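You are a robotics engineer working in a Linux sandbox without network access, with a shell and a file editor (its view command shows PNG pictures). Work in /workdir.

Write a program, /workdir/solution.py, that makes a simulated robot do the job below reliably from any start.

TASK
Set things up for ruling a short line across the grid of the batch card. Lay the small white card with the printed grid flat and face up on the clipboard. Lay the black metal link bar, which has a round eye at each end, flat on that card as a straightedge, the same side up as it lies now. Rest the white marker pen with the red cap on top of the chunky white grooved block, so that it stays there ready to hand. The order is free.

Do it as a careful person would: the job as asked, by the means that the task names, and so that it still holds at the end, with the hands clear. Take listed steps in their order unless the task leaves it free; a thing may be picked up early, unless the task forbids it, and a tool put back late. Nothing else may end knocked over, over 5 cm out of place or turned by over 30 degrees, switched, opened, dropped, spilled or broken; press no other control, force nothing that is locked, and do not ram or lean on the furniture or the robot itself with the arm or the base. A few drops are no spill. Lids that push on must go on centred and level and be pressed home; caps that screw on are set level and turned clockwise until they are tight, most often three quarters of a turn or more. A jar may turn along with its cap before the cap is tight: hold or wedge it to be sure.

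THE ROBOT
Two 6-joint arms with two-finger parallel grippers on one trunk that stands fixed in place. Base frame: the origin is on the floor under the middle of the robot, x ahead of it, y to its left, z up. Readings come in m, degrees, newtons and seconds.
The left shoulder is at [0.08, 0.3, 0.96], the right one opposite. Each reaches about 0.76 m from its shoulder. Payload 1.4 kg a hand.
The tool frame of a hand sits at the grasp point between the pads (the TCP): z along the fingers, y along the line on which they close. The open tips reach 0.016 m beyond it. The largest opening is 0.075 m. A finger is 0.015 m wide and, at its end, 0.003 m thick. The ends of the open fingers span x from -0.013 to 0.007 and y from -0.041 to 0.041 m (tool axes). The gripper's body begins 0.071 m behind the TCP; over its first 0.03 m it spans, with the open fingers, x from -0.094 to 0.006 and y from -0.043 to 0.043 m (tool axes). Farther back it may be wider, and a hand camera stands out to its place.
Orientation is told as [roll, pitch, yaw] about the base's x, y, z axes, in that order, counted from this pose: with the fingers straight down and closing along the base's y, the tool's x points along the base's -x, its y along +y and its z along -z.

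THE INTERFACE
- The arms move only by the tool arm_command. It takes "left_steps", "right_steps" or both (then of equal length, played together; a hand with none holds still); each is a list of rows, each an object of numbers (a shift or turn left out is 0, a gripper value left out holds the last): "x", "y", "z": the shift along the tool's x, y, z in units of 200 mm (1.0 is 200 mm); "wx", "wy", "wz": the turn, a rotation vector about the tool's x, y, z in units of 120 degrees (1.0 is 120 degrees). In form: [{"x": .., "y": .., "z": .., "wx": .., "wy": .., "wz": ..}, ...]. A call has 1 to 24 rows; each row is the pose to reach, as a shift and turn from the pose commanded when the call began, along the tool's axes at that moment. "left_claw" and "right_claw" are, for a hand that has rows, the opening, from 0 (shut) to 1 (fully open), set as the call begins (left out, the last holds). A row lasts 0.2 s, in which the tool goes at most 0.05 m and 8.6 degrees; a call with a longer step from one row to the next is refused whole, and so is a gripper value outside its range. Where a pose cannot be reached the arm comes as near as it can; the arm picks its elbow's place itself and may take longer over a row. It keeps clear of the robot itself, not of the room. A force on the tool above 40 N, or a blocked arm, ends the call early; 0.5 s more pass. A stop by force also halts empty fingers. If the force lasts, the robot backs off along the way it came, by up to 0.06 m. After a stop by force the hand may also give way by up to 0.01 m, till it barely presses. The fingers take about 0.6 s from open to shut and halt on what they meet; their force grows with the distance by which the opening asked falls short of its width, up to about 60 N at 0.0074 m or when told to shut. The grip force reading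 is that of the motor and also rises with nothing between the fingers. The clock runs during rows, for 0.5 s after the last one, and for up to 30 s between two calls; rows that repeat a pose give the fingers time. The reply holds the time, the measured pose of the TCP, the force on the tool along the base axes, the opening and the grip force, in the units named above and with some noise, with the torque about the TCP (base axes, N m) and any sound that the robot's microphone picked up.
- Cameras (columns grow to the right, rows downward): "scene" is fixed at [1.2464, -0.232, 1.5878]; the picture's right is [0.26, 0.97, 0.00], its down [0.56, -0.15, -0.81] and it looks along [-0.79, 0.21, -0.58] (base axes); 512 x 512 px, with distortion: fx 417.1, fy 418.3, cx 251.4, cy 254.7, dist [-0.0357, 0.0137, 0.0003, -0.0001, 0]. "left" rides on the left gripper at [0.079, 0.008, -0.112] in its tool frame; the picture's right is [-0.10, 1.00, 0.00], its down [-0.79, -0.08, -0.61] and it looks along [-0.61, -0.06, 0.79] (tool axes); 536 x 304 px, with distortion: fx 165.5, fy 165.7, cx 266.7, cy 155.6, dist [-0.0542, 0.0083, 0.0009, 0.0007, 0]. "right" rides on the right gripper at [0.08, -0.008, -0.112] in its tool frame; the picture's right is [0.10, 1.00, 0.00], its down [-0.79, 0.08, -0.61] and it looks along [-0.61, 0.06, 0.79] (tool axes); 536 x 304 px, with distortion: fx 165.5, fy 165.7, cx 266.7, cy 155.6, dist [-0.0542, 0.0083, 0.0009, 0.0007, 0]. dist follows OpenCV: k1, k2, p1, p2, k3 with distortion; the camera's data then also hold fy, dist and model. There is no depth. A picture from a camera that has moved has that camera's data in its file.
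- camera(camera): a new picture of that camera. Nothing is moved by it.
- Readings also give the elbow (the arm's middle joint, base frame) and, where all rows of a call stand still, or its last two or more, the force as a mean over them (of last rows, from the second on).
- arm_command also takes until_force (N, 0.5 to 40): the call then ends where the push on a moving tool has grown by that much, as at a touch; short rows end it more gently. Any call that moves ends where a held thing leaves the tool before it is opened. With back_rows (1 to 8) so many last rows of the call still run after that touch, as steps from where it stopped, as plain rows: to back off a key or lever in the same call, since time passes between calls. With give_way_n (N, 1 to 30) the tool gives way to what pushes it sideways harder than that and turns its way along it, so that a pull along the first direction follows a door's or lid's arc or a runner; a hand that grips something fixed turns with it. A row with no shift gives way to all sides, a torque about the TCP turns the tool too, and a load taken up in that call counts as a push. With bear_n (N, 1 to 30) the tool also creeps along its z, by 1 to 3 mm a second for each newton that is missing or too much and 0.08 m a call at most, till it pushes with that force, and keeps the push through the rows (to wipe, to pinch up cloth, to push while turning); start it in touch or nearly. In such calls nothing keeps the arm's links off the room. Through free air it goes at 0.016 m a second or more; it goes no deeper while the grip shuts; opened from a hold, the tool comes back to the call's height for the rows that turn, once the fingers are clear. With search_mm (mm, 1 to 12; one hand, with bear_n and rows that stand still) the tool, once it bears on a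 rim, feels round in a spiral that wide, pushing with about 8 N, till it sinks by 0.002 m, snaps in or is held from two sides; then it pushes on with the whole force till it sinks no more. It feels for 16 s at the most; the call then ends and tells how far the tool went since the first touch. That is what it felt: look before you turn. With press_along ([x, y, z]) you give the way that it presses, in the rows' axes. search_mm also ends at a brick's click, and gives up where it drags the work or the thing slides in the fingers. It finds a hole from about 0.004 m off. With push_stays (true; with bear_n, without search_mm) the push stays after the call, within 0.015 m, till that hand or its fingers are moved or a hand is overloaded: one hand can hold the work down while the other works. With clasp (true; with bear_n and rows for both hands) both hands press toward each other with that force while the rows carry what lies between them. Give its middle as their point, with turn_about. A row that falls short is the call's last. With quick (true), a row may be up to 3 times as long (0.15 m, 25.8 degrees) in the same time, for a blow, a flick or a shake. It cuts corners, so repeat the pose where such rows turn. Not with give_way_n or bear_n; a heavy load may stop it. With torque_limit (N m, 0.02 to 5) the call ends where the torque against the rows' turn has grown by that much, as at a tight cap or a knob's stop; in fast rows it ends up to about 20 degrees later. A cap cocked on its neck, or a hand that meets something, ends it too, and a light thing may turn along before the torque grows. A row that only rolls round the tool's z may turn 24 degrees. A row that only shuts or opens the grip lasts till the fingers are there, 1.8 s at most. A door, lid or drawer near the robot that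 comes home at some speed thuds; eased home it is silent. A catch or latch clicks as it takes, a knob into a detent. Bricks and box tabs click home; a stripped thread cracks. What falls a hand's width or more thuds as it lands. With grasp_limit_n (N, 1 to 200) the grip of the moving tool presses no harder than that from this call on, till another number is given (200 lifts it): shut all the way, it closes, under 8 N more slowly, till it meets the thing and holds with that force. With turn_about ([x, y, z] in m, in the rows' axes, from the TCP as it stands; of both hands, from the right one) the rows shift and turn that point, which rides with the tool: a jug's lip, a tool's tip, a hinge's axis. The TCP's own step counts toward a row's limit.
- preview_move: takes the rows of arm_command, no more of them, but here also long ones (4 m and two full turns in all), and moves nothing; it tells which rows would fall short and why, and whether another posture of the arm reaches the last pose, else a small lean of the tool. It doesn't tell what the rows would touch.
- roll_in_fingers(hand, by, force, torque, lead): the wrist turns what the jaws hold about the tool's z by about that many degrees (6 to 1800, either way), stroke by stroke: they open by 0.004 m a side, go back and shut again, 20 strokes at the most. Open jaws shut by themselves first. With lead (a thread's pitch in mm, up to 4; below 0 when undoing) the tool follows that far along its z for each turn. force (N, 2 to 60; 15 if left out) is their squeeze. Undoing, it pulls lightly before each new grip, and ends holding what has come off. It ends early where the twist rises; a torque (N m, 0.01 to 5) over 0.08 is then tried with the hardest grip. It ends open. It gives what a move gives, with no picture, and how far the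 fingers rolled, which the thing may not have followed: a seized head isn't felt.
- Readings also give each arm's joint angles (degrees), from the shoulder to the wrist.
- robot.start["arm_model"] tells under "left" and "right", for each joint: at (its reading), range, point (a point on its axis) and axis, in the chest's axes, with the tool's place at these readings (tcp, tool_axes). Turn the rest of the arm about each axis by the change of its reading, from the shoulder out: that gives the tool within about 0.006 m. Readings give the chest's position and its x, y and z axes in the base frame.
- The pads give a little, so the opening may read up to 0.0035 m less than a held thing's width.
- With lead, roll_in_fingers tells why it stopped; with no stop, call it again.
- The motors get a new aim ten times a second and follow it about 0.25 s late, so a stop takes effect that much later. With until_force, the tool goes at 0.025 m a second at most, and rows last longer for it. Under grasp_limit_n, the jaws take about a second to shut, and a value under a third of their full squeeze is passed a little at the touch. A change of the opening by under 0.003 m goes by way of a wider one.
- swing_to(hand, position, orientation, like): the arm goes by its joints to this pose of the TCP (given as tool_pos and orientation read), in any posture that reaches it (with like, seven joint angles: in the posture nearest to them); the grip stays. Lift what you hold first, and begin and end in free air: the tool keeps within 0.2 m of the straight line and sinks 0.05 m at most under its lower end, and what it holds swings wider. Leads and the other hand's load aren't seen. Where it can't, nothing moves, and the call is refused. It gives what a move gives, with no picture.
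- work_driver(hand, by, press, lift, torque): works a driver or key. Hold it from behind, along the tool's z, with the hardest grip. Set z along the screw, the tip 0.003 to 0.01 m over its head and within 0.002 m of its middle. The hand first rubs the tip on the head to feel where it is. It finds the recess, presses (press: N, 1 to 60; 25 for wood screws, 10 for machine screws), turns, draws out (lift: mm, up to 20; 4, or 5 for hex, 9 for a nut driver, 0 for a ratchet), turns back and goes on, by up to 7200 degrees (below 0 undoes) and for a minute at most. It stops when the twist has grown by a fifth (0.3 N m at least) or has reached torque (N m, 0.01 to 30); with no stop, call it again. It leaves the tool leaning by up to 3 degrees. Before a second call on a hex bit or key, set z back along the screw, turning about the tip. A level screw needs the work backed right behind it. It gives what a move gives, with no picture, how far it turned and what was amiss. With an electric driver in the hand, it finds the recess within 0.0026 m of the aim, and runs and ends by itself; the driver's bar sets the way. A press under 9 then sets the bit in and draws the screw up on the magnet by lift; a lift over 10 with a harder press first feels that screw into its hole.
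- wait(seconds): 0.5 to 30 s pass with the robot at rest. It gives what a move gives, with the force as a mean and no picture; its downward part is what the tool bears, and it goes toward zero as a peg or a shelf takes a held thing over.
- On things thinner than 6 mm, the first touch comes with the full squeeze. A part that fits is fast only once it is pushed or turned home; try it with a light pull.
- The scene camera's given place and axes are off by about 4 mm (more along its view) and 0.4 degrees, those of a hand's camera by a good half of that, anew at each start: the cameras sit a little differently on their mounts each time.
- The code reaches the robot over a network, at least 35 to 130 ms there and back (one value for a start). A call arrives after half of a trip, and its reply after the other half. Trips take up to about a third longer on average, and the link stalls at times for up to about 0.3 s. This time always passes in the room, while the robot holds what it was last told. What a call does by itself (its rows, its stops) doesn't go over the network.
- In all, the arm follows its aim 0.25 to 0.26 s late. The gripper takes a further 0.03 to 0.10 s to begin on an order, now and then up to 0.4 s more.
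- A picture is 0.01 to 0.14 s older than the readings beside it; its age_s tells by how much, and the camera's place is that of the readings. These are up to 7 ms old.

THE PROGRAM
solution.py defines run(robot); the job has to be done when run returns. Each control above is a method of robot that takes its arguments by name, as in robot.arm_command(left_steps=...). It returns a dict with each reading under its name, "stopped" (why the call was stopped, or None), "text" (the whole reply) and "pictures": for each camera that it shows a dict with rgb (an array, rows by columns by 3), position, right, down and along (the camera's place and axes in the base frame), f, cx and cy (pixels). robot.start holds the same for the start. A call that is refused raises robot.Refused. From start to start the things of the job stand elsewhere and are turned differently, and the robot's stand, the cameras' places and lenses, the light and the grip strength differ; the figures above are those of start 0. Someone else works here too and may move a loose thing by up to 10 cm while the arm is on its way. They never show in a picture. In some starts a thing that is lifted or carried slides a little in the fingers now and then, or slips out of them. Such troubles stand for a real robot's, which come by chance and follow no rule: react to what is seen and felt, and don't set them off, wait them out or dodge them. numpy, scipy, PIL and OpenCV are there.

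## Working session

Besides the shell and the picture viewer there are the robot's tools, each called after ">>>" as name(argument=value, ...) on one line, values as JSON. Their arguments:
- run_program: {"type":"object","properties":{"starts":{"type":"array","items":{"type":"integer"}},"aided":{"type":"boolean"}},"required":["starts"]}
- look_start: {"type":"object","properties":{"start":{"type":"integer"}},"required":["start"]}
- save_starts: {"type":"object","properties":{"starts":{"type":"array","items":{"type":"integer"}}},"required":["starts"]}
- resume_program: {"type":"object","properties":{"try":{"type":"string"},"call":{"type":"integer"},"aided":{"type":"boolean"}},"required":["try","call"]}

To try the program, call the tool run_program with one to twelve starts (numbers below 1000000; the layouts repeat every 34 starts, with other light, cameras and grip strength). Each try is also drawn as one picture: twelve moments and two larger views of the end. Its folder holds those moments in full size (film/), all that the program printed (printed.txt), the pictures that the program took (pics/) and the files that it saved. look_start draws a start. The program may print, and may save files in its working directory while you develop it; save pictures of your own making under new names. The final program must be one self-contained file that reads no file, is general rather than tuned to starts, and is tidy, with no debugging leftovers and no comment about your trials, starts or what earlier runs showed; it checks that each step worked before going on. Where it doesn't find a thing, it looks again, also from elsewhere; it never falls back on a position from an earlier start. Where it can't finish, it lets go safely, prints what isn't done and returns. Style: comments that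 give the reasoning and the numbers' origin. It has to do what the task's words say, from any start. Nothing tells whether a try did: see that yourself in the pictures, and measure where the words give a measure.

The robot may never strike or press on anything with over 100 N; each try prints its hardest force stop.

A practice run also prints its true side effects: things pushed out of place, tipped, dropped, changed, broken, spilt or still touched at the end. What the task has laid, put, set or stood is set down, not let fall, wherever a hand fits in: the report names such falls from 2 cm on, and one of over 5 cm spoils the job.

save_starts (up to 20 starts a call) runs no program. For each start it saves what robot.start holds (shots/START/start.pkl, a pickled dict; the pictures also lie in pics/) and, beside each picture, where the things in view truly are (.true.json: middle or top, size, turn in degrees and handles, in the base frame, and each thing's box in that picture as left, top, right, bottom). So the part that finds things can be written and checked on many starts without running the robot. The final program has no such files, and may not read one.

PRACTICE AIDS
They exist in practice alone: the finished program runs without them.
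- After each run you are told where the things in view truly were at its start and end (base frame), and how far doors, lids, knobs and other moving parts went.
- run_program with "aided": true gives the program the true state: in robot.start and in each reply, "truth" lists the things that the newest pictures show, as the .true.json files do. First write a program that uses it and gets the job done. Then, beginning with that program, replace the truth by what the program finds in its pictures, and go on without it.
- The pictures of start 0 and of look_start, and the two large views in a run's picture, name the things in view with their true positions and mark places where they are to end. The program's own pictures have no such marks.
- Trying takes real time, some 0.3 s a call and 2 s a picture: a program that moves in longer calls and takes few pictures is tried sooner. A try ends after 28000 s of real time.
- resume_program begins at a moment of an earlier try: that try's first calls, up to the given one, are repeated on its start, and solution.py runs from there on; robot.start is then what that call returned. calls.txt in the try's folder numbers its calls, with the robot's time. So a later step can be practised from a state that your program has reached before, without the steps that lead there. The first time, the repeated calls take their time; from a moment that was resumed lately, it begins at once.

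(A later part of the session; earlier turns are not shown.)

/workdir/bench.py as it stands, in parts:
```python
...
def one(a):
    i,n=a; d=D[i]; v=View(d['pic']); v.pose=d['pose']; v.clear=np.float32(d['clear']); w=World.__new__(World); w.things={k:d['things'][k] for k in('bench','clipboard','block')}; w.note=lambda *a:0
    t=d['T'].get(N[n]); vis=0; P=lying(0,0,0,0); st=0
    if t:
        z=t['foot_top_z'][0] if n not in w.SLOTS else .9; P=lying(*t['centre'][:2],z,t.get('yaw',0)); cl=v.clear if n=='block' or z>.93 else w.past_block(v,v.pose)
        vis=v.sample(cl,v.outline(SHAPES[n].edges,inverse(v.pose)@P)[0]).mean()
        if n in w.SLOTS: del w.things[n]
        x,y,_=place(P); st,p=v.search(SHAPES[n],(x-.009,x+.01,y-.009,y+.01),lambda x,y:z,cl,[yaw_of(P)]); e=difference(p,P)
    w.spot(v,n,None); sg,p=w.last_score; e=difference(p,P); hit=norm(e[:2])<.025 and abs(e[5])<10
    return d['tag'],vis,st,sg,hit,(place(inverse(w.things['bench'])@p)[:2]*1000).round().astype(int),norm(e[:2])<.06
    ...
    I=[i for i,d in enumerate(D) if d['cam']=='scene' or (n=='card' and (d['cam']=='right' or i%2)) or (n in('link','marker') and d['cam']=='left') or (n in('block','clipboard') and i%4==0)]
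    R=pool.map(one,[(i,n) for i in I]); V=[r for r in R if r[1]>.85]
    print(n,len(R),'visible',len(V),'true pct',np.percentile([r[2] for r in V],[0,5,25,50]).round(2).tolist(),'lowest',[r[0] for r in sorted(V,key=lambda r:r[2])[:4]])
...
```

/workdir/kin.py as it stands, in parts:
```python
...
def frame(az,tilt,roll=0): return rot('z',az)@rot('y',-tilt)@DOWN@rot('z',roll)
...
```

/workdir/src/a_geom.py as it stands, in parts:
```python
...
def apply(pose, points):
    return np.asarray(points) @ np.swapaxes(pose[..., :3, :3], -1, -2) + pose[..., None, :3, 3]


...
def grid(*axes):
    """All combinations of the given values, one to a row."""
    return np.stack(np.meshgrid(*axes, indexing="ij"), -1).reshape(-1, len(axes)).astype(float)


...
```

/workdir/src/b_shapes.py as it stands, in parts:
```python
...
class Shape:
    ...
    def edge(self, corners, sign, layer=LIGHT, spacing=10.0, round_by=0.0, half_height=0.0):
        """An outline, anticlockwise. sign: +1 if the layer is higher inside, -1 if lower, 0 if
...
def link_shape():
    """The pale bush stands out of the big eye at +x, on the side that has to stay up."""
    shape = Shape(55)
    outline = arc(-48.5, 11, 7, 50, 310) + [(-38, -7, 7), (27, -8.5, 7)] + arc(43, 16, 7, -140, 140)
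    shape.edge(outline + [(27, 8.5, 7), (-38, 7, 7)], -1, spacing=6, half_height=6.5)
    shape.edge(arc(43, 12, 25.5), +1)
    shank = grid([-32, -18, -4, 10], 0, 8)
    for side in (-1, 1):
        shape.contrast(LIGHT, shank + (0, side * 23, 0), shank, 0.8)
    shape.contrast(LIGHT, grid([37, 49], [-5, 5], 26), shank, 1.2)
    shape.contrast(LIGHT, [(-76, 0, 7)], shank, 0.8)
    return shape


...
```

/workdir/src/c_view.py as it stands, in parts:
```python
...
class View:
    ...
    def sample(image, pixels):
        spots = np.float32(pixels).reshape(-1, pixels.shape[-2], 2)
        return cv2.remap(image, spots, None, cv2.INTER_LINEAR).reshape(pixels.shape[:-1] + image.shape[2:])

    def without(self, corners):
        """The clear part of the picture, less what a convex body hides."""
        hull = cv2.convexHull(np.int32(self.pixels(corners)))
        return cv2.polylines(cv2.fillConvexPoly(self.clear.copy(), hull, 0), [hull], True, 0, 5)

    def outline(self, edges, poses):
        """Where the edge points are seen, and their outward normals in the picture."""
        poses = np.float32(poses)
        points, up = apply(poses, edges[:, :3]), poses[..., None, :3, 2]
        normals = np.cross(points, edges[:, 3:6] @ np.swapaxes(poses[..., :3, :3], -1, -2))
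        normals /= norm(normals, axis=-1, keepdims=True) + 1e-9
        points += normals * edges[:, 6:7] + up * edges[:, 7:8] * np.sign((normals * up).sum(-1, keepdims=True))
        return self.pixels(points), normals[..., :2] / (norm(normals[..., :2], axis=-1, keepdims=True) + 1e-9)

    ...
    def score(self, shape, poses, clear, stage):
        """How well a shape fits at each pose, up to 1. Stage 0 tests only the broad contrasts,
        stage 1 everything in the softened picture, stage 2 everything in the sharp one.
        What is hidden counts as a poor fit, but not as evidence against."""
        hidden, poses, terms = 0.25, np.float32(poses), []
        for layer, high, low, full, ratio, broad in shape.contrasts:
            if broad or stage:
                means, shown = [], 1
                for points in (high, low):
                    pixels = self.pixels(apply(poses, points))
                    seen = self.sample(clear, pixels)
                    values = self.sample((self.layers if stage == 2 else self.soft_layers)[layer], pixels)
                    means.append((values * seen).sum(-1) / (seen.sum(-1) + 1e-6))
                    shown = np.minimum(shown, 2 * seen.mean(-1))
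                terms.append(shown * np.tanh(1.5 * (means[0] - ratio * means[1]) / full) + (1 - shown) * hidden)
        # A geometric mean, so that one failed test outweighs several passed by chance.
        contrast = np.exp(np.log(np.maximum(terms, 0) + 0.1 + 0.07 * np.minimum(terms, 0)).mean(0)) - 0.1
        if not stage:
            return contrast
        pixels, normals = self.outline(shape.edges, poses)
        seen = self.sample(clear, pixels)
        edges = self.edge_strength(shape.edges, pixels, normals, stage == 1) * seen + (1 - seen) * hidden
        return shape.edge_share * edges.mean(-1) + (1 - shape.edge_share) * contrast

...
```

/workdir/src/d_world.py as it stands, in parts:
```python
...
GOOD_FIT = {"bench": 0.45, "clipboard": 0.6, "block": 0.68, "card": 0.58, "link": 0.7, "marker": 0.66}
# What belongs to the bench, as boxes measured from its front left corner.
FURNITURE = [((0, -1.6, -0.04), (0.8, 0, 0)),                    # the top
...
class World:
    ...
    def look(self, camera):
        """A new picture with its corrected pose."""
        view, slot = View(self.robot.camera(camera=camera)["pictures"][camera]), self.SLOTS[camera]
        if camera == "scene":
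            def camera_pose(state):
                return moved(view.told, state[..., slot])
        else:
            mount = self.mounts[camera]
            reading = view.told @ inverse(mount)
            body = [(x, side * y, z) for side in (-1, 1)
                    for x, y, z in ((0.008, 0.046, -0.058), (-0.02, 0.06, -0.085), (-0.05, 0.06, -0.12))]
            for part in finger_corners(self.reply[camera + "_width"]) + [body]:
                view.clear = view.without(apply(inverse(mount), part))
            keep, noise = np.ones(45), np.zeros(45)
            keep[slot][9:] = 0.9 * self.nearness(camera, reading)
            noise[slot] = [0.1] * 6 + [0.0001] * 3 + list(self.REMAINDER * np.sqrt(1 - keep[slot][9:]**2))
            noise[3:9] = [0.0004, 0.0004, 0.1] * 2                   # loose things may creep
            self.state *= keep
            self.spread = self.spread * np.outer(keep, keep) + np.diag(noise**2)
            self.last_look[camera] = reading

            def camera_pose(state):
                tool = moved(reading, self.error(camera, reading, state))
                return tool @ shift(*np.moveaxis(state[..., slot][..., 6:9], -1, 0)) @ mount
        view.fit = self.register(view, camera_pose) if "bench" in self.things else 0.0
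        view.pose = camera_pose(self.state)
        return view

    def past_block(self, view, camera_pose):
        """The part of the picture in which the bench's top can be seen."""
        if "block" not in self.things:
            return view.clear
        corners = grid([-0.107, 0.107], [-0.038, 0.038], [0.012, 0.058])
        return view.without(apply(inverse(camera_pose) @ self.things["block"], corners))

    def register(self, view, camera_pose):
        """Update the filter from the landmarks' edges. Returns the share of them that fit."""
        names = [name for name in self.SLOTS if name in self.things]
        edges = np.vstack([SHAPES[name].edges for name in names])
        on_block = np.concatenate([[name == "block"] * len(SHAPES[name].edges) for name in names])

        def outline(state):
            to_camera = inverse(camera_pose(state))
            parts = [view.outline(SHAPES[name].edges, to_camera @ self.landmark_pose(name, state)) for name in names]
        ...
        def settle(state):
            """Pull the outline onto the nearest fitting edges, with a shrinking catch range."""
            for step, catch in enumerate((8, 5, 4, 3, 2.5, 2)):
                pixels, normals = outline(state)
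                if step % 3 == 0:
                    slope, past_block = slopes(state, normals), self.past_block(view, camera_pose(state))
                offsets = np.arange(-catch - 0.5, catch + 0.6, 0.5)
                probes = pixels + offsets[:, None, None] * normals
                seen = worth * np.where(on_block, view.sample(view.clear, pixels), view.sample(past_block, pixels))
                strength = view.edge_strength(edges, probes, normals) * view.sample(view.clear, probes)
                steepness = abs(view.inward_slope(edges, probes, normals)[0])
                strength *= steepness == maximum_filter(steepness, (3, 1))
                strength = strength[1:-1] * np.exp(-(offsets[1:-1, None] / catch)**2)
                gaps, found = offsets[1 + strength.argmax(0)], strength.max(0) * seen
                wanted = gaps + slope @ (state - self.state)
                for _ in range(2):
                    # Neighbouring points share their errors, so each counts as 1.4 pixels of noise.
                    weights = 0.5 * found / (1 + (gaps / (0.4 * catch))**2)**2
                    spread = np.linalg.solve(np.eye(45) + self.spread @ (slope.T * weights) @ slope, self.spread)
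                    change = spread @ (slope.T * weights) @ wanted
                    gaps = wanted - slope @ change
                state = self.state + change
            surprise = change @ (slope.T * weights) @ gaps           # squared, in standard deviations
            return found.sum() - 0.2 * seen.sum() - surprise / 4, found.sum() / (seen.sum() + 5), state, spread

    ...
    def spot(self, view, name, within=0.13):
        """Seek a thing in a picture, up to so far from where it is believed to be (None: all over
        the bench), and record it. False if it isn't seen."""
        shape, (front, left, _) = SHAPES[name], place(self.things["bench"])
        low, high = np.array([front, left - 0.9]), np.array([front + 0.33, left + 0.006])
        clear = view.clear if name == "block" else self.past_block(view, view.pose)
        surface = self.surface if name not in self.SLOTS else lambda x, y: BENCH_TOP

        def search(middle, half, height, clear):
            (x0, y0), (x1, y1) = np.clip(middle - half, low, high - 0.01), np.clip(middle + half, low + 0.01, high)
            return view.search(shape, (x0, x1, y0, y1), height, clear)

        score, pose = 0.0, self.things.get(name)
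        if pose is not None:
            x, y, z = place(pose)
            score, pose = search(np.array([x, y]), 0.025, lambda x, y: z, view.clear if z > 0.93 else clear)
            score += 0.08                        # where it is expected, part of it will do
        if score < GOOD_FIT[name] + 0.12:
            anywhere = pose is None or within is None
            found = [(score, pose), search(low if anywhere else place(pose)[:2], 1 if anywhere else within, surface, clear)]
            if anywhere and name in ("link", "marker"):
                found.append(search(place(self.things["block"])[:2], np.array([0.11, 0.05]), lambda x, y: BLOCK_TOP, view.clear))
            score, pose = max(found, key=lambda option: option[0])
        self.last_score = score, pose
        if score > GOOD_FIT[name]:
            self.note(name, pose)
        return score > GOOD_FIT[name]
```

View /workdir/v/a.png

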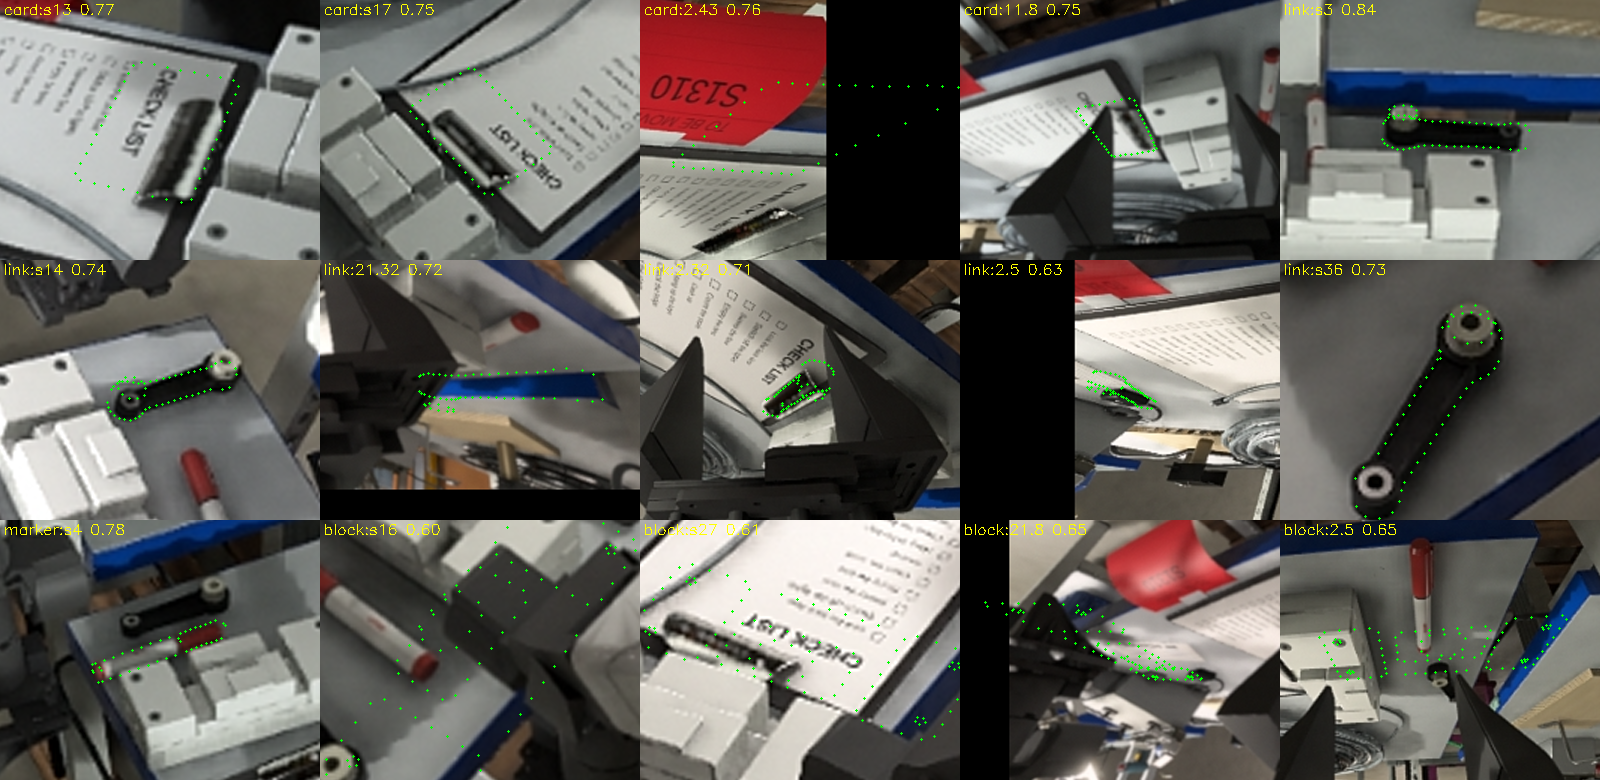

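```bash
cd /workdir && cat > ed.py <<'E'
import glob
def rep(key,old,new,cnt=1):
    f=glob.glob(f'/workdir/src/{key}_*.py')[0]; s=open(f).read(); assert old in s,(key,old[:60]); open(f,'w').write(s.replace(old,new) if cnt==0 else s.replace(old,new,cnt))
def between(key,a,b,new):
    f=glob.glob(f'/workdir/src/{key}_*.py')[0]; s=open(f).read(); i=s.index(a); j=s.index(b,i) if b else len(s); open(f,'w').write(s[:i]+new+s[j:])
E
python - <<'E'
from ed import *
between('c',"                means, shown = [], 1","        # A geometric",'''                means, scatter, shown = [], 0, 1
                for points in (high, low):
                    pixels = self.pixels(apply(poses, points))
                    seen = self.sample(clear, pixels)
                    values = self.sample((self.layers if stage == 2 else self.soft_layers)[layer], pixels)
                    shares = seen / (seen.sum(-1, keepdims=True) + 1e-6)
                    means.append((values * shares).sum(-1))
                    scatter += np.sqrt((np.square(values - means[-1][:, None]) * shares).sum(-1))
                    shown = np.minimum(shown, 2 * seen.mean(-1))
                # In clutter the points of one set differ as much as the two sets do.
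                term = np.tanh(1.5 * (means[0] - ratio * means[1]) / np.hypot(full, (0.6, 1, 1.3)[stage] * scatter))
                terms.append(shown * term + (1 - shown) * hidden)
''')
between('d',"    def past_block","    def register",'''    def unhidden(self, view, camera_pose, parts=("block",)):
        """The clear part of a picture, less where these parts of the landmarks are."""
        clear = view.clear
        for name, low, high in (PARTS[part] for part in parts):
            if name in self.things:
                clear = view.without(apply(inverse(camera_pose) @ self.things[name], grid(*np.linspace(low, high, 5).T)), clear)
        return clear

''')
rep('d','self.past_block(view, camera_pose(state))','self.unhidden(view, camera_pose(state))')
rep('d','clear = view.clear if name == "block" else self.past_block(view, view.pose)','clear = self.unhidden(view, view.pose, IGNORED[name])')
rep('d','view.clear = view.without(apply(inverse(mount), part))','view.clear = view.without(apply(inverse(mount), part), view.clear)')
between('c',"    def without","    def outline",'''    def without(self, points, clear):
        """A mask, less what a convex body covers."""
        points = points[points[:, 2] > 0.4 * norm(points[:, :2], axis=1)]
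        if not len(points):
            return clear
        hull = cv2.convexHull(np.int32(self.pixels(points)))
        return cv2.polylines(cv2.fillConvexPoly(clear.copy(), hull, 0), [hull], True, 0, 4)

''')
rep('d','# What belongs to the bench','''# Parts that hide a thing or look like it, as boxes in their landmark's frame.
PARTS = {"block": ("block", (-0.107, -0.038, 0.012), (0.107, 0.038, 0.058)),
         "clip": ("clipboard", (-0.048, 0.122, 0.006), (0.048, 0.152, 0.018)),
         "sensor": ("bench", (0.169, -0.765, 0.005), (0.209, -0.725, 0.02)),
         "tag": ("bench", (-0.045, -0.585, -0.01), (0.012, -0.426, 0)),
         "rim": ("bench", (0, -0.3, -0.039), (0, 0, -0.008))}
IGNORED = {"block": [], "clipboard": ["block"], "card": ["block", "clip", "tag"],
           "link": ["block", "clip", "sensor", "rim"], "marker": ["block", "tag"]}
# What belongs to the bench''')
rep('d','''np.array([0.11, 0.05]), lambda''','''np.array([0.1, 0.03]), lambda''')
rep('b','''    shape.edge(arc(43, 12, 25.5), +1)
''','''    shape.edge(arc(43, 11.5, 25.5), +1, spacing=4)
    shape.edge(arc(-48.5, 8.5, 14), +1)
''')
rep('b','grid([37, 49], [-5, 5], 26), shank, 1.2)','arc(43, 8, 25.5)[1::2], shank, 1.0)')
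E
sed -i 's/w.past_block(v,v.pose)/w.unhidden(v,v.pose)/' bench.py; sed -i "s/R=pool.map(one,\[(i,n) for i in I\])/R=pool.map(one,[(i,n) for i in I[::int(os.environ.get('K',1))]])/" bench.py;  time K=2 python bench.py ds0 card link marker block clipboard
```

```text
card 51 visible 35 true pct [0.24, 0.55, 0.66, 0.75] lowest ['s6', '4.23', '4.55', '2.8']
   missed ['s6:0.24/0.50', 's8:0.73/0.57', 's12:0.69/0.57', 's18:0.59/0.55', 's20:0.66/0.55', 's22:0.65/0.57', 's30:0.77/0.51', 's36:0.65/0.56', 's38:0.62/0.50', '2.8:0.59/0.59', '4.23:0.45/0.60']
   false ['2.43:0.61[   4 -385]', '21.29:0.60[   6 -424]', '4.23:0.60[   3 -382]', '2.8:0.59[ 246 -312]', '2.32:0.58[   3 -362]', '11.58:0.58[   5 -429]', 's8:0.57[ 292 -709]']
link 42 visible 30 true pct [0.55, 0.56, 0.76, 0.8] lowest ['2.11', '2.35', '2.5', '21.20']
   missed ['s14:0.71/0.72', 's28:0.77/0.65', 's32:0.83/0.65', '2.5:0.56/0.60', '2.11:0.55/0.56', '2.35:0.56/0.58']
   false ['s14:0.72near', 's32:0.65near', 's28:0.65near', '4.20:0.63[ 293 -448]', '4.32:0.63[ 289 -531]', '21.32:0.63[133   2]', '2.5:0.60[  69 -238]']
marker 42 visible 25 true pct [0.78, 0.78, 0.81, 0.83] lowest ['11.35', '11.5', '21.8', 's2']
   missed []
   false ['s4:0.74[  47 -149]', 's30:0.56[ 148 -171]', '21.32:0.51[  -2 -182]', '2.23:0.49[   9 -494]', '4.26:0.48[   8 -475]', '11.23:0.48[   9 -489]', '21.26:0.48[  11 -481]']
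block 31 visible 21 true pct [0.57, 0.62, 0.8, 0.81] lowest ['11.23', 's16', 's22', 's30']
   missed ['s16:0.62/0.59', '11.23:0.57/0.61']
   false ['11.49:0.66[ 272 -638]', '21.8:0.64[  17 -602]', '21.32:0.61[ 144 -591]', '11.23:0.61[  97 -316]', '4.64:0.61[ 206 -408]', '2.29:0.60[  10 -492]', '4.40:0.60[  76 -907]']
clipboard 31 visible 18 true pct [0.52, 0.58, 0.79, 0.83] lowest ['21.32', '11.23', 's6', 's38']
   missed ['21.32:0.52/0.47']
   false ['2.5:0.47near', '21.32:0.47[ 177 -369]', '21.58:0.46near', '2.29:0.42[ 148 -684]', '4.14:0.39[  -9 -244]', '2.55:0.38[ 128 -704]', '21.8:0.37near']
real	2m37.798s
user	4m44.100s
sys	0m1.814s
```

```bash
cd /workdir && ls && wc -l src/*.py && cat src/a_geom.py src/b_shapes.py
```

```text
__pycache__
b0.py
ba.py
bench.py
dev.py
devsol.py
ed.py
ef.py
harness.py
jl.py
jo.py
k0.py
kin.py
lay.py
mkds.py
pics
pics.py
runs
shots
show.py
solution.py
src
start0
t.py
t1.py
t2.py
t3.py
u.py
v
z.py
  122 src/a_geom.py
  153 src/b_shapes.py
  131 src/c_view.py
  233 src/d_world.py
  148 src/e_arm.py
  252 src/f_job.py
   71 src/g_rods.py
  113 src/h_run.py
 1223 total
import cv2
import numpy as np
from scipy.ndimage import maximum_filter
from scipy.spatial.transform import Rotation

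# ------------------------------------------------------------------------------------------
# Poses: 4 x 4 matrices, in metres and degrees. All helpers work on whole stacks of them.
# ------------------------------------------------------------------------------------------


def shift(x=0.0, y=0.0, z=0.0):
    x, y, z = np.broadcast_arrays(x, y, z)
    pose = np.tile(np.eye(4), x.shape + (1, 1))
    pose[..., :3, 3] = np.stack([x, y, z], -1)
    return pose


def turn(axis, degrees):
    angle = np.radians(degrees)
    i, j = {"x": (1, 2), "y": (2, 0), "z": (0, 1)}[axis]
    pose = np.tile(np.eye(4), angle.shape + (1, 1))
    pose[..., i, i] = pose[..., j, j] = np.cos(angle)
    pose[..., j, i], pose[..., i, j] = np.sin(angle), -np.sin(angle)
    return pose


def spin(vector):
    """The turn by a rotation vector."""
    pose = np.tile(np.eye(4), np.shape(vector)[:-1] + (1, 1))
    pose[..., :3, :3] = Rotation.from_rotvec(vector, degrees=True).as_matrix()
    return pose


def lying(x, y, z, yaw):
    return shift(x, y, z) @ turn("z", yaw)


def place(pose):
    return pose[..., :3, 3]


def yaw_of(pose):
    return np.degrees(np.arctan2(pose[..., 1, 0], pose[..., 0, 0]))


def apply(pose, points):
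    return np.asarray(points) @ np.swapaxes(pose[..., :3, :3], -1, -2) + pose[..., None, :3, 3]


def difference(to, start):
    """Shift and rotation vector, both in base axes, that lead from one pose to another."""
    rotation = Rotation.from_matrix(to[..., :3, :3] @ np.swapaxes(start[..., :3, :3], -1, -2))
    return np.concatenate([place(to) - place(start), rotation.as_rotvec(degrees=True)], -1)


def moved(pose, change):
    """The pose after such a difference: it turns about its own origin."""
    result = spin(change[..., 3:]) @ pose
    result[..., :3, 3] = place(pose) + change[..., :3]
    return result


def wrap(degrees, period=360):
    return (degrees + period / 2) % period - period / 2


def grid(*axes):
    """All combinations of the given values, one to a row."""
    return np.stack(np.meshgrid(*axes, indexing="ij"), -1).reshape(-1, len(axes)).astype(float)


inverse, norm = np.linalg.inv, np.linalg.norm

# ------------------------------------------------------------------------------------------
# The arm. Lengths and joint ranges are those of robot.start["arm_model"].
# ------------------------------------------------------------------------------------------

DOWN = turn("y", 180)                # the tool at orientation [0, 0, 0]
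ARM_FOOT = {"left": (0.06, 0.3, 0.96), "right": (0.06, -0.3, 0.96)}    # on the first axis
SHOULDER, UPPER_ARM, FOREARM, WRIST = 0.02, 0.264, 0.2522, 0.074
ELBOW_STRAIGHT = 13.76               # the elbow's reading when the arm is stretched
WRIST_TO_TCP = (0.044, 0.0, 0.1663)
JOINT_LIMITS = np.array([175, 88, 88, 118])      # elbow and the three wrist joints


def joints(hand, pose):
    """The six joint angles for a tool pose, and the reach that the arm has to spare there."""
    wrist = place(pose) - pose[..., :3, :3] @ WRIST_TO_TCP - ARM_FOOT[hand]
    swivel = np.arctan2(wrist[..., 1], wrist[..., 0])
    in_plane = turn("z", -np.degrees(swivel)) @ pose
    pitch = np.arctan2(in_plane[..., 0, 2], in_plane[..., 2, 2]) % (2 * np.pi)
    side = np.arcsin(np.clip(in_plane[..., 1, 2], -1, 1))
    rest = turn("y", 180 - np.degrees(pitch)) @ in_plane
    roll = np.arctan2(rest[..., 0, 1], -rest[..., 0, 0])
    out = np.hypot(wrist[..., 0], wrist[..., 1]) - SHOULDER - WRIST * np.sin(pitch)
    up = wrist[..., 2] - WRIST * np.cos(pitch)
    span = np.hypot(out, up)
    bend = np.arccos(np.clip((span**2 - UPPER_ARM**2 - FOREARM**2) / (2 * UPPER_ARM * FOREARM), -1, 1))
    lift = np.arctan2(out, up) - np.arctan2(FOREARM * np.sin(bend), UPPER_ARM + FOREARM * np.cos(bend))
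    elbow = bend + np.radians(ELBOW_STRAIGHT)
    angles = np.stack([swivel, lift, elbow, pitch - lift - elbow, side, roll], -1)
    return np.degrees(angles), UPPER_ARM + FOREARM - span


def tool_pose(hand, angles):
    swivel, lift, elbow, pitch, side, roll = np.moveaxis(angles, -1, 0)
    return (shift(*ARM_FOOT[hand]) @ turn("z", swivel) @ shift(x=SHOULDER)
            @ turn("y", lift) @ shift(z=UPPER_ARM)
            @ turn("y", elbow - ELBOW_STRAIGHT) @ shift(z=FOREARM)
            @ turn("y", pitch + ELBOW_STRAIGHT) @ shift(z=WRIST)
            @ turn("x", -side) @ turn("z", roll) @ shift(*WRIST_TO_TCP))


def pointing(heading, tilt, roll=0.0):
    """Fingers tilted from straight down toward a heading, then rolled about themselves."""
    return turn("z", heading) @ turn("y", -np.asarray(tilt)) @ DOWN @ turn("z", roll)


def read_pose(reply, hand):
    roll, pitch, yaw = reply[hand + "_orientation"]
    return shift(*reply[hand + "_tool_pos"]) @ turn("z", yaw) @ turn("y", pitch) @ turn("x", roll) @ DOWN


# ------------------------------------------------------------------------------------------
# What the things look like. Sizes are in mm, measured on rectified pictures, in each thing's
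# own frame: origin under its middle, x along its length, z up.
# ------------------------------------------------------------------------------------------

LIGHT, RED, INK = range(3)           # the layers that View makes of a picture


def line(a, b, spacing=10.0):
    """Evenly spread points between two ends."""
    a, b = np.array(a, float), np.array(b, float)
    count = max(1, round(norm(b - a) / spacing))
    return a + np.outer((np.arange(count) + 0.5) / count, b - a)


def rectangle(x0, x1, y0, y1, z):
    return [(x0, y0, z), (x1, y0, z), (x1, y1, z), (x0, y1, z), (x0, y0, z)]


def arc(x, radius, z, first=0, last=360, y=0):
    angles = np.radians(np.linspace(first, last, round((last - first) / 36) + 1))
    return [(x + radius * np.cos(a), y + radius * np.sin(a), z) for a in angles]


class Shape:
    """Edges, and pairs of point sets that differ in one layer of the picture."""

    def __init__(self, radius, edge_share=0.5):
        self.radius, self.edge_share = radius / 1000, edge_share
        self.edges = np.zeros((0, 10), np.float32)
        self.contrasts = []

    def edge(self, corners, sign, layer=LIGHT, spacing=10.0, round_by=0.0, half_height=0.0):
        """An outline, anticlockwise. sign: +1 if the layer is higher inside, -1 if lower, 0 if
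        either. For a rod (round_by) or an upright wall (half_height) give the middle line:
        where the outline is seen then depends on the viewpoint."""
        for a, b in zip(corners, corners[1:]):
            along = np.subtract(b, a) / norm(np.subtract(b, a))
            rows = [[*point / 1000, *along, round_by / 1000, half_height / 1000, sign, layer]
                    for point in line(a, b, spacing)]
            self.edges = np.vstack([self.edges, np.float32(rows)])

    def contrast(self, layer, high, low, full, ratio=1, broad=True):
        """The layer is higher at the high points than ratio times at the low ones; full is the
        difference that counts in full. Broad contrasts show even from a few mm off."""
        self.contrasts.append((layer, np.float32(high) / 1000, np.float32(low) / 1000, full, ratio, broad))


def bench_shape():
    """The origin is the front left corner of the top. The red tag and the black sensor box
    give a hold along the front edge, which looks the same everywhere."""
    shape = Shape(600)
    for y0, y1 in ((0, -420), (-590, -1100)):
        shape.edge([(0, y0, 0), (0, y1, 0)], +1, spacing=14)
        shape.edge([(0, y0, -38.6), (0, y1, -38.6)], 0, spacing=35)
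    shape.edge([(500, 0, 0), (0, 0, 0)], +1, spacing=18)
    tag = [(15, 1), (-10, 1), (-30, -10), (-45, -27)]
    shape.edge([(x, -426, z) for x, z in tag], +1, RED, spacing=7)
    shape.edge([(x, -585, z) for x, z in tag[::-1]], +1, RED, spacing=7)
    shape.edge(rectangle(167, 211, -767, -723, 7), -1, spacing=14, half_height=7)
    for inside, outside in ((-436, -416), (-575, -595)):
        shape.contrast(RED, grid([-12, -4], inside, 0), grid([-12, -4], outside, 0), 0.4)
    shape.contrast(LIGHT, grid(8, [-30, -90, -330, -400, -620, -700, -800], 0),
                   grid(-6, [-30, -90, -330, -400, -620, -700, -800], 0), 0.6)
    return shape


def clipboard_shape():
    """An A4 sheet in a dark border, with the clip at +y and the print on the -x half."""
    shape = Shape(170)
    shape.edge(rectangle(-105.5, 105.5, -148.7, 148.7, 4), +1, spacing=13)
    for side in (-1, 1):
        shape.contrast(LIGHT, grid(side * 99, [-120, 0, 120], 4), grid(side * 110, [-120, 0, 120], 4), 0.8)
    shape.contrast(LIGHT, grid([-80, 80], [-139, 139], 4), grid([-80, 80], [-152, 156], 4), 0.8)
    rows = range(-110, 110, 11)
    shape.contrast(INK, grid(range(-85, -25, 6), rows, 4), grid(range(15, 50, 6), rows, 4), 0.04, broad=False)
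    shape.contrast(INK, grid(range(-45, 46, 6), range(120, 141, 5), 8), grid(range(-45, 46, 6), range(-138, -119, 5), 4),
                   0.1, broad=False)
    return shape


def block_shape():
    """Two end pieces with two screws each; between them, past the cross grooves, a low lane
    on the -y side and two steps on the +y side."""
    shape = Shape(110)
    for x0, x1, y0, z in ((56, 109, -40, 58), (-109, -56, -40, 58), (-41, 41, -3.5, 65), (-18.5, 18.5, 12, 71)):
        shape.edge(rectangle(x0, x1, y0, 40, z), 0, spacing=12)
    shape.edge([(-41, -40, 57), (41, -40, 57)], 0, spacing=12)
    for x, y in grid([-95.3, 95.3], [-26, 26]):
        shape.edge(arc(x, 4, 58, y=y)[::2], -1)
        shape.contrast(INK, [(x, y, 58)], [(x, y / 2.5, 58), (x * 0.82, y, 58), (x * 0.8, 0, 58)], 0.2, ratio=2)
    return shape


def card_shape():
    """The heading tells the card from other paper; its edges hardly show on the clipboard."""
    shape = Shape(55, edge_share=0.3)
    shape.edge(rectangle(-63.5, 63.5, -38, 38, 1.5), +1)
    letters = [[(-39, 17), (-39, 26.4), (-32, 26), (-32, 22), (-38, 21.7), (-31, 20.5), (-31.5, 17.3), (-39, 17)],
               [(-27.7, 16), (-23, 27), (-18.3, 16)], [(-26, 19.5), (-20, 19.5)],
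               [(-17.5, 26.4), (-8.3, 26.4)], [(-13, 26), (-13, 16)],
               [(3, 24.5), (-1.3, 26.6), (-5, 25), (-6, 21.6), (-5, 18.2), (-1.3, 16.7), (3, 18.8)],
               [(6.9, 16), (6.9, 27)], [(14.8, 16), (14.8, 27)], [(7, 21.7), (14.8, 21.7)],
               [(28.3, 16), (28.3, 27), (22.8, 19), (30.5, 19)], [(37.6, 16), (37.6, 27), (32.1, 19), (39.8, 19)]]
    strokes = np.vstack([line((*a, 1.5), (*b, 1.5), 2.5) for path in letters for a, b in zip(path, path[1:])])
    band = grid(np.arange(-43, 43.1, 1.5), [13.5, 17, 20, 23, 26, 29.5], 1.5)
    gaps = band[norm(band[:, None] - strokes, axis=2).min(1) > 2.4]
    margin = np.vstack([grid([-30, 0, 30], [33.5, 4, -13, -31], 1.5), grid([-51, 51], [21.5, -13], 1.5)])
    rules = np.array([8.4, 0, -8.4, -16.8, -25.2])
    for xs in ([-36, -30, -23], [-13, -5, 7, 13], [27, 32, 37]):
        shape.contrast(INK, grid(xs, 21.5, 1.5), margin, 0.08, ratio=2.5)
    for x0, x1 in ((-45, -17), (-17, 12), (12, 45)):
        shape.contrast(INK, *[p[(p[:, 0] >= x0) & (p[:, 0] < x1)] for p in (strokes, gaps)], 0.2, broad=False)
    shape.contrast(INK, grid(range(-50, 51, 20), rules, 1.5), grid(range(-50, 51, 20), rules - 4.2, 1.5),
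                   0.04, broad=False)
    return shape


def link_shape():
    """The pale bush stands out of the big eye at +x, on the side that has to stay up."""
    shape = Shape(55)
    outline = arc(-48.5, 11, 7, 50, 310) + [(-38, -7, 7), (27, -8.5, 7)] + arc(43, 16, 7, -140, 140)
    shape.edge(outline + [(27, 8.5, 7), (-38, 7, 7)], -1, spacing=6, half_height=6.5)
    shape.edge(arc(43, 11.5, 25.5), +1, spacing=4)
    shape.edge(arc(-48.5, 8.5, 14), +1)
    shank = grid([-32, -18, -4, 10], 0, 8)
    for side in (-1, 1):
        shape.contrast(LIGHT, shank + (0, side * 23, 0), shank, 0.8)
    shape.contrast(LIGHT, arc(43, 8, 25.5)[1::2], shank, 1.0)
    shape.contrast(LIGHT, [(-76, 0, 7)], shank, 0.8)
    return shape


def marker_shape():
    """A white barrel between the red cap at +x and a red plug."""
    shape = Shape(60)
    for x0, x1, sign, layer, spacing in ((22, 64, +1, RED, 5), (-67, -60, +1, RED, 4), (-58, 18, 0, LIGHT, 10)):
        shape.edge([(x0, 0, 9), (x1, 0, 9), (x0, 0, 9)], sign, layer, spacing, round_by=8.7)
    for x, way in ((21, -1), (67.5, 1), (-60, 1), (-67.5, -1)):
        shape.edge([(x, -4 * way, 13), (x, 4 * way, 13)], +1, RED, spacing=4)
    cap, barrel = grid([30, 44, 58], 0, 11), grid([-48, -36, -6, 8], 0, 11)
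    for side in (-1, 1):
        shape.contrast(RED, cap, cap + (0, side * 21, 0), 0.4)
    shape.contrast(RED, cap, np.vstack([barrel[2:], [(84, 0, 9)]]), 0.4)
    shape.contrast(RED, [(-64, 0, 11)], [(-46, 0, 11), (-64, 21, 11), (-64, -21, 11)], 0.3)
    shape.contrast(LIGHT, barrel, cap, 0.5)
    return shape


SHAPES = {"bench": bench_shape(), "clipboard": clipboard_shape(), "block": block_shape(),
          "card": card_shape(), "link": link_shape(), "marker": marker_shape()}
```

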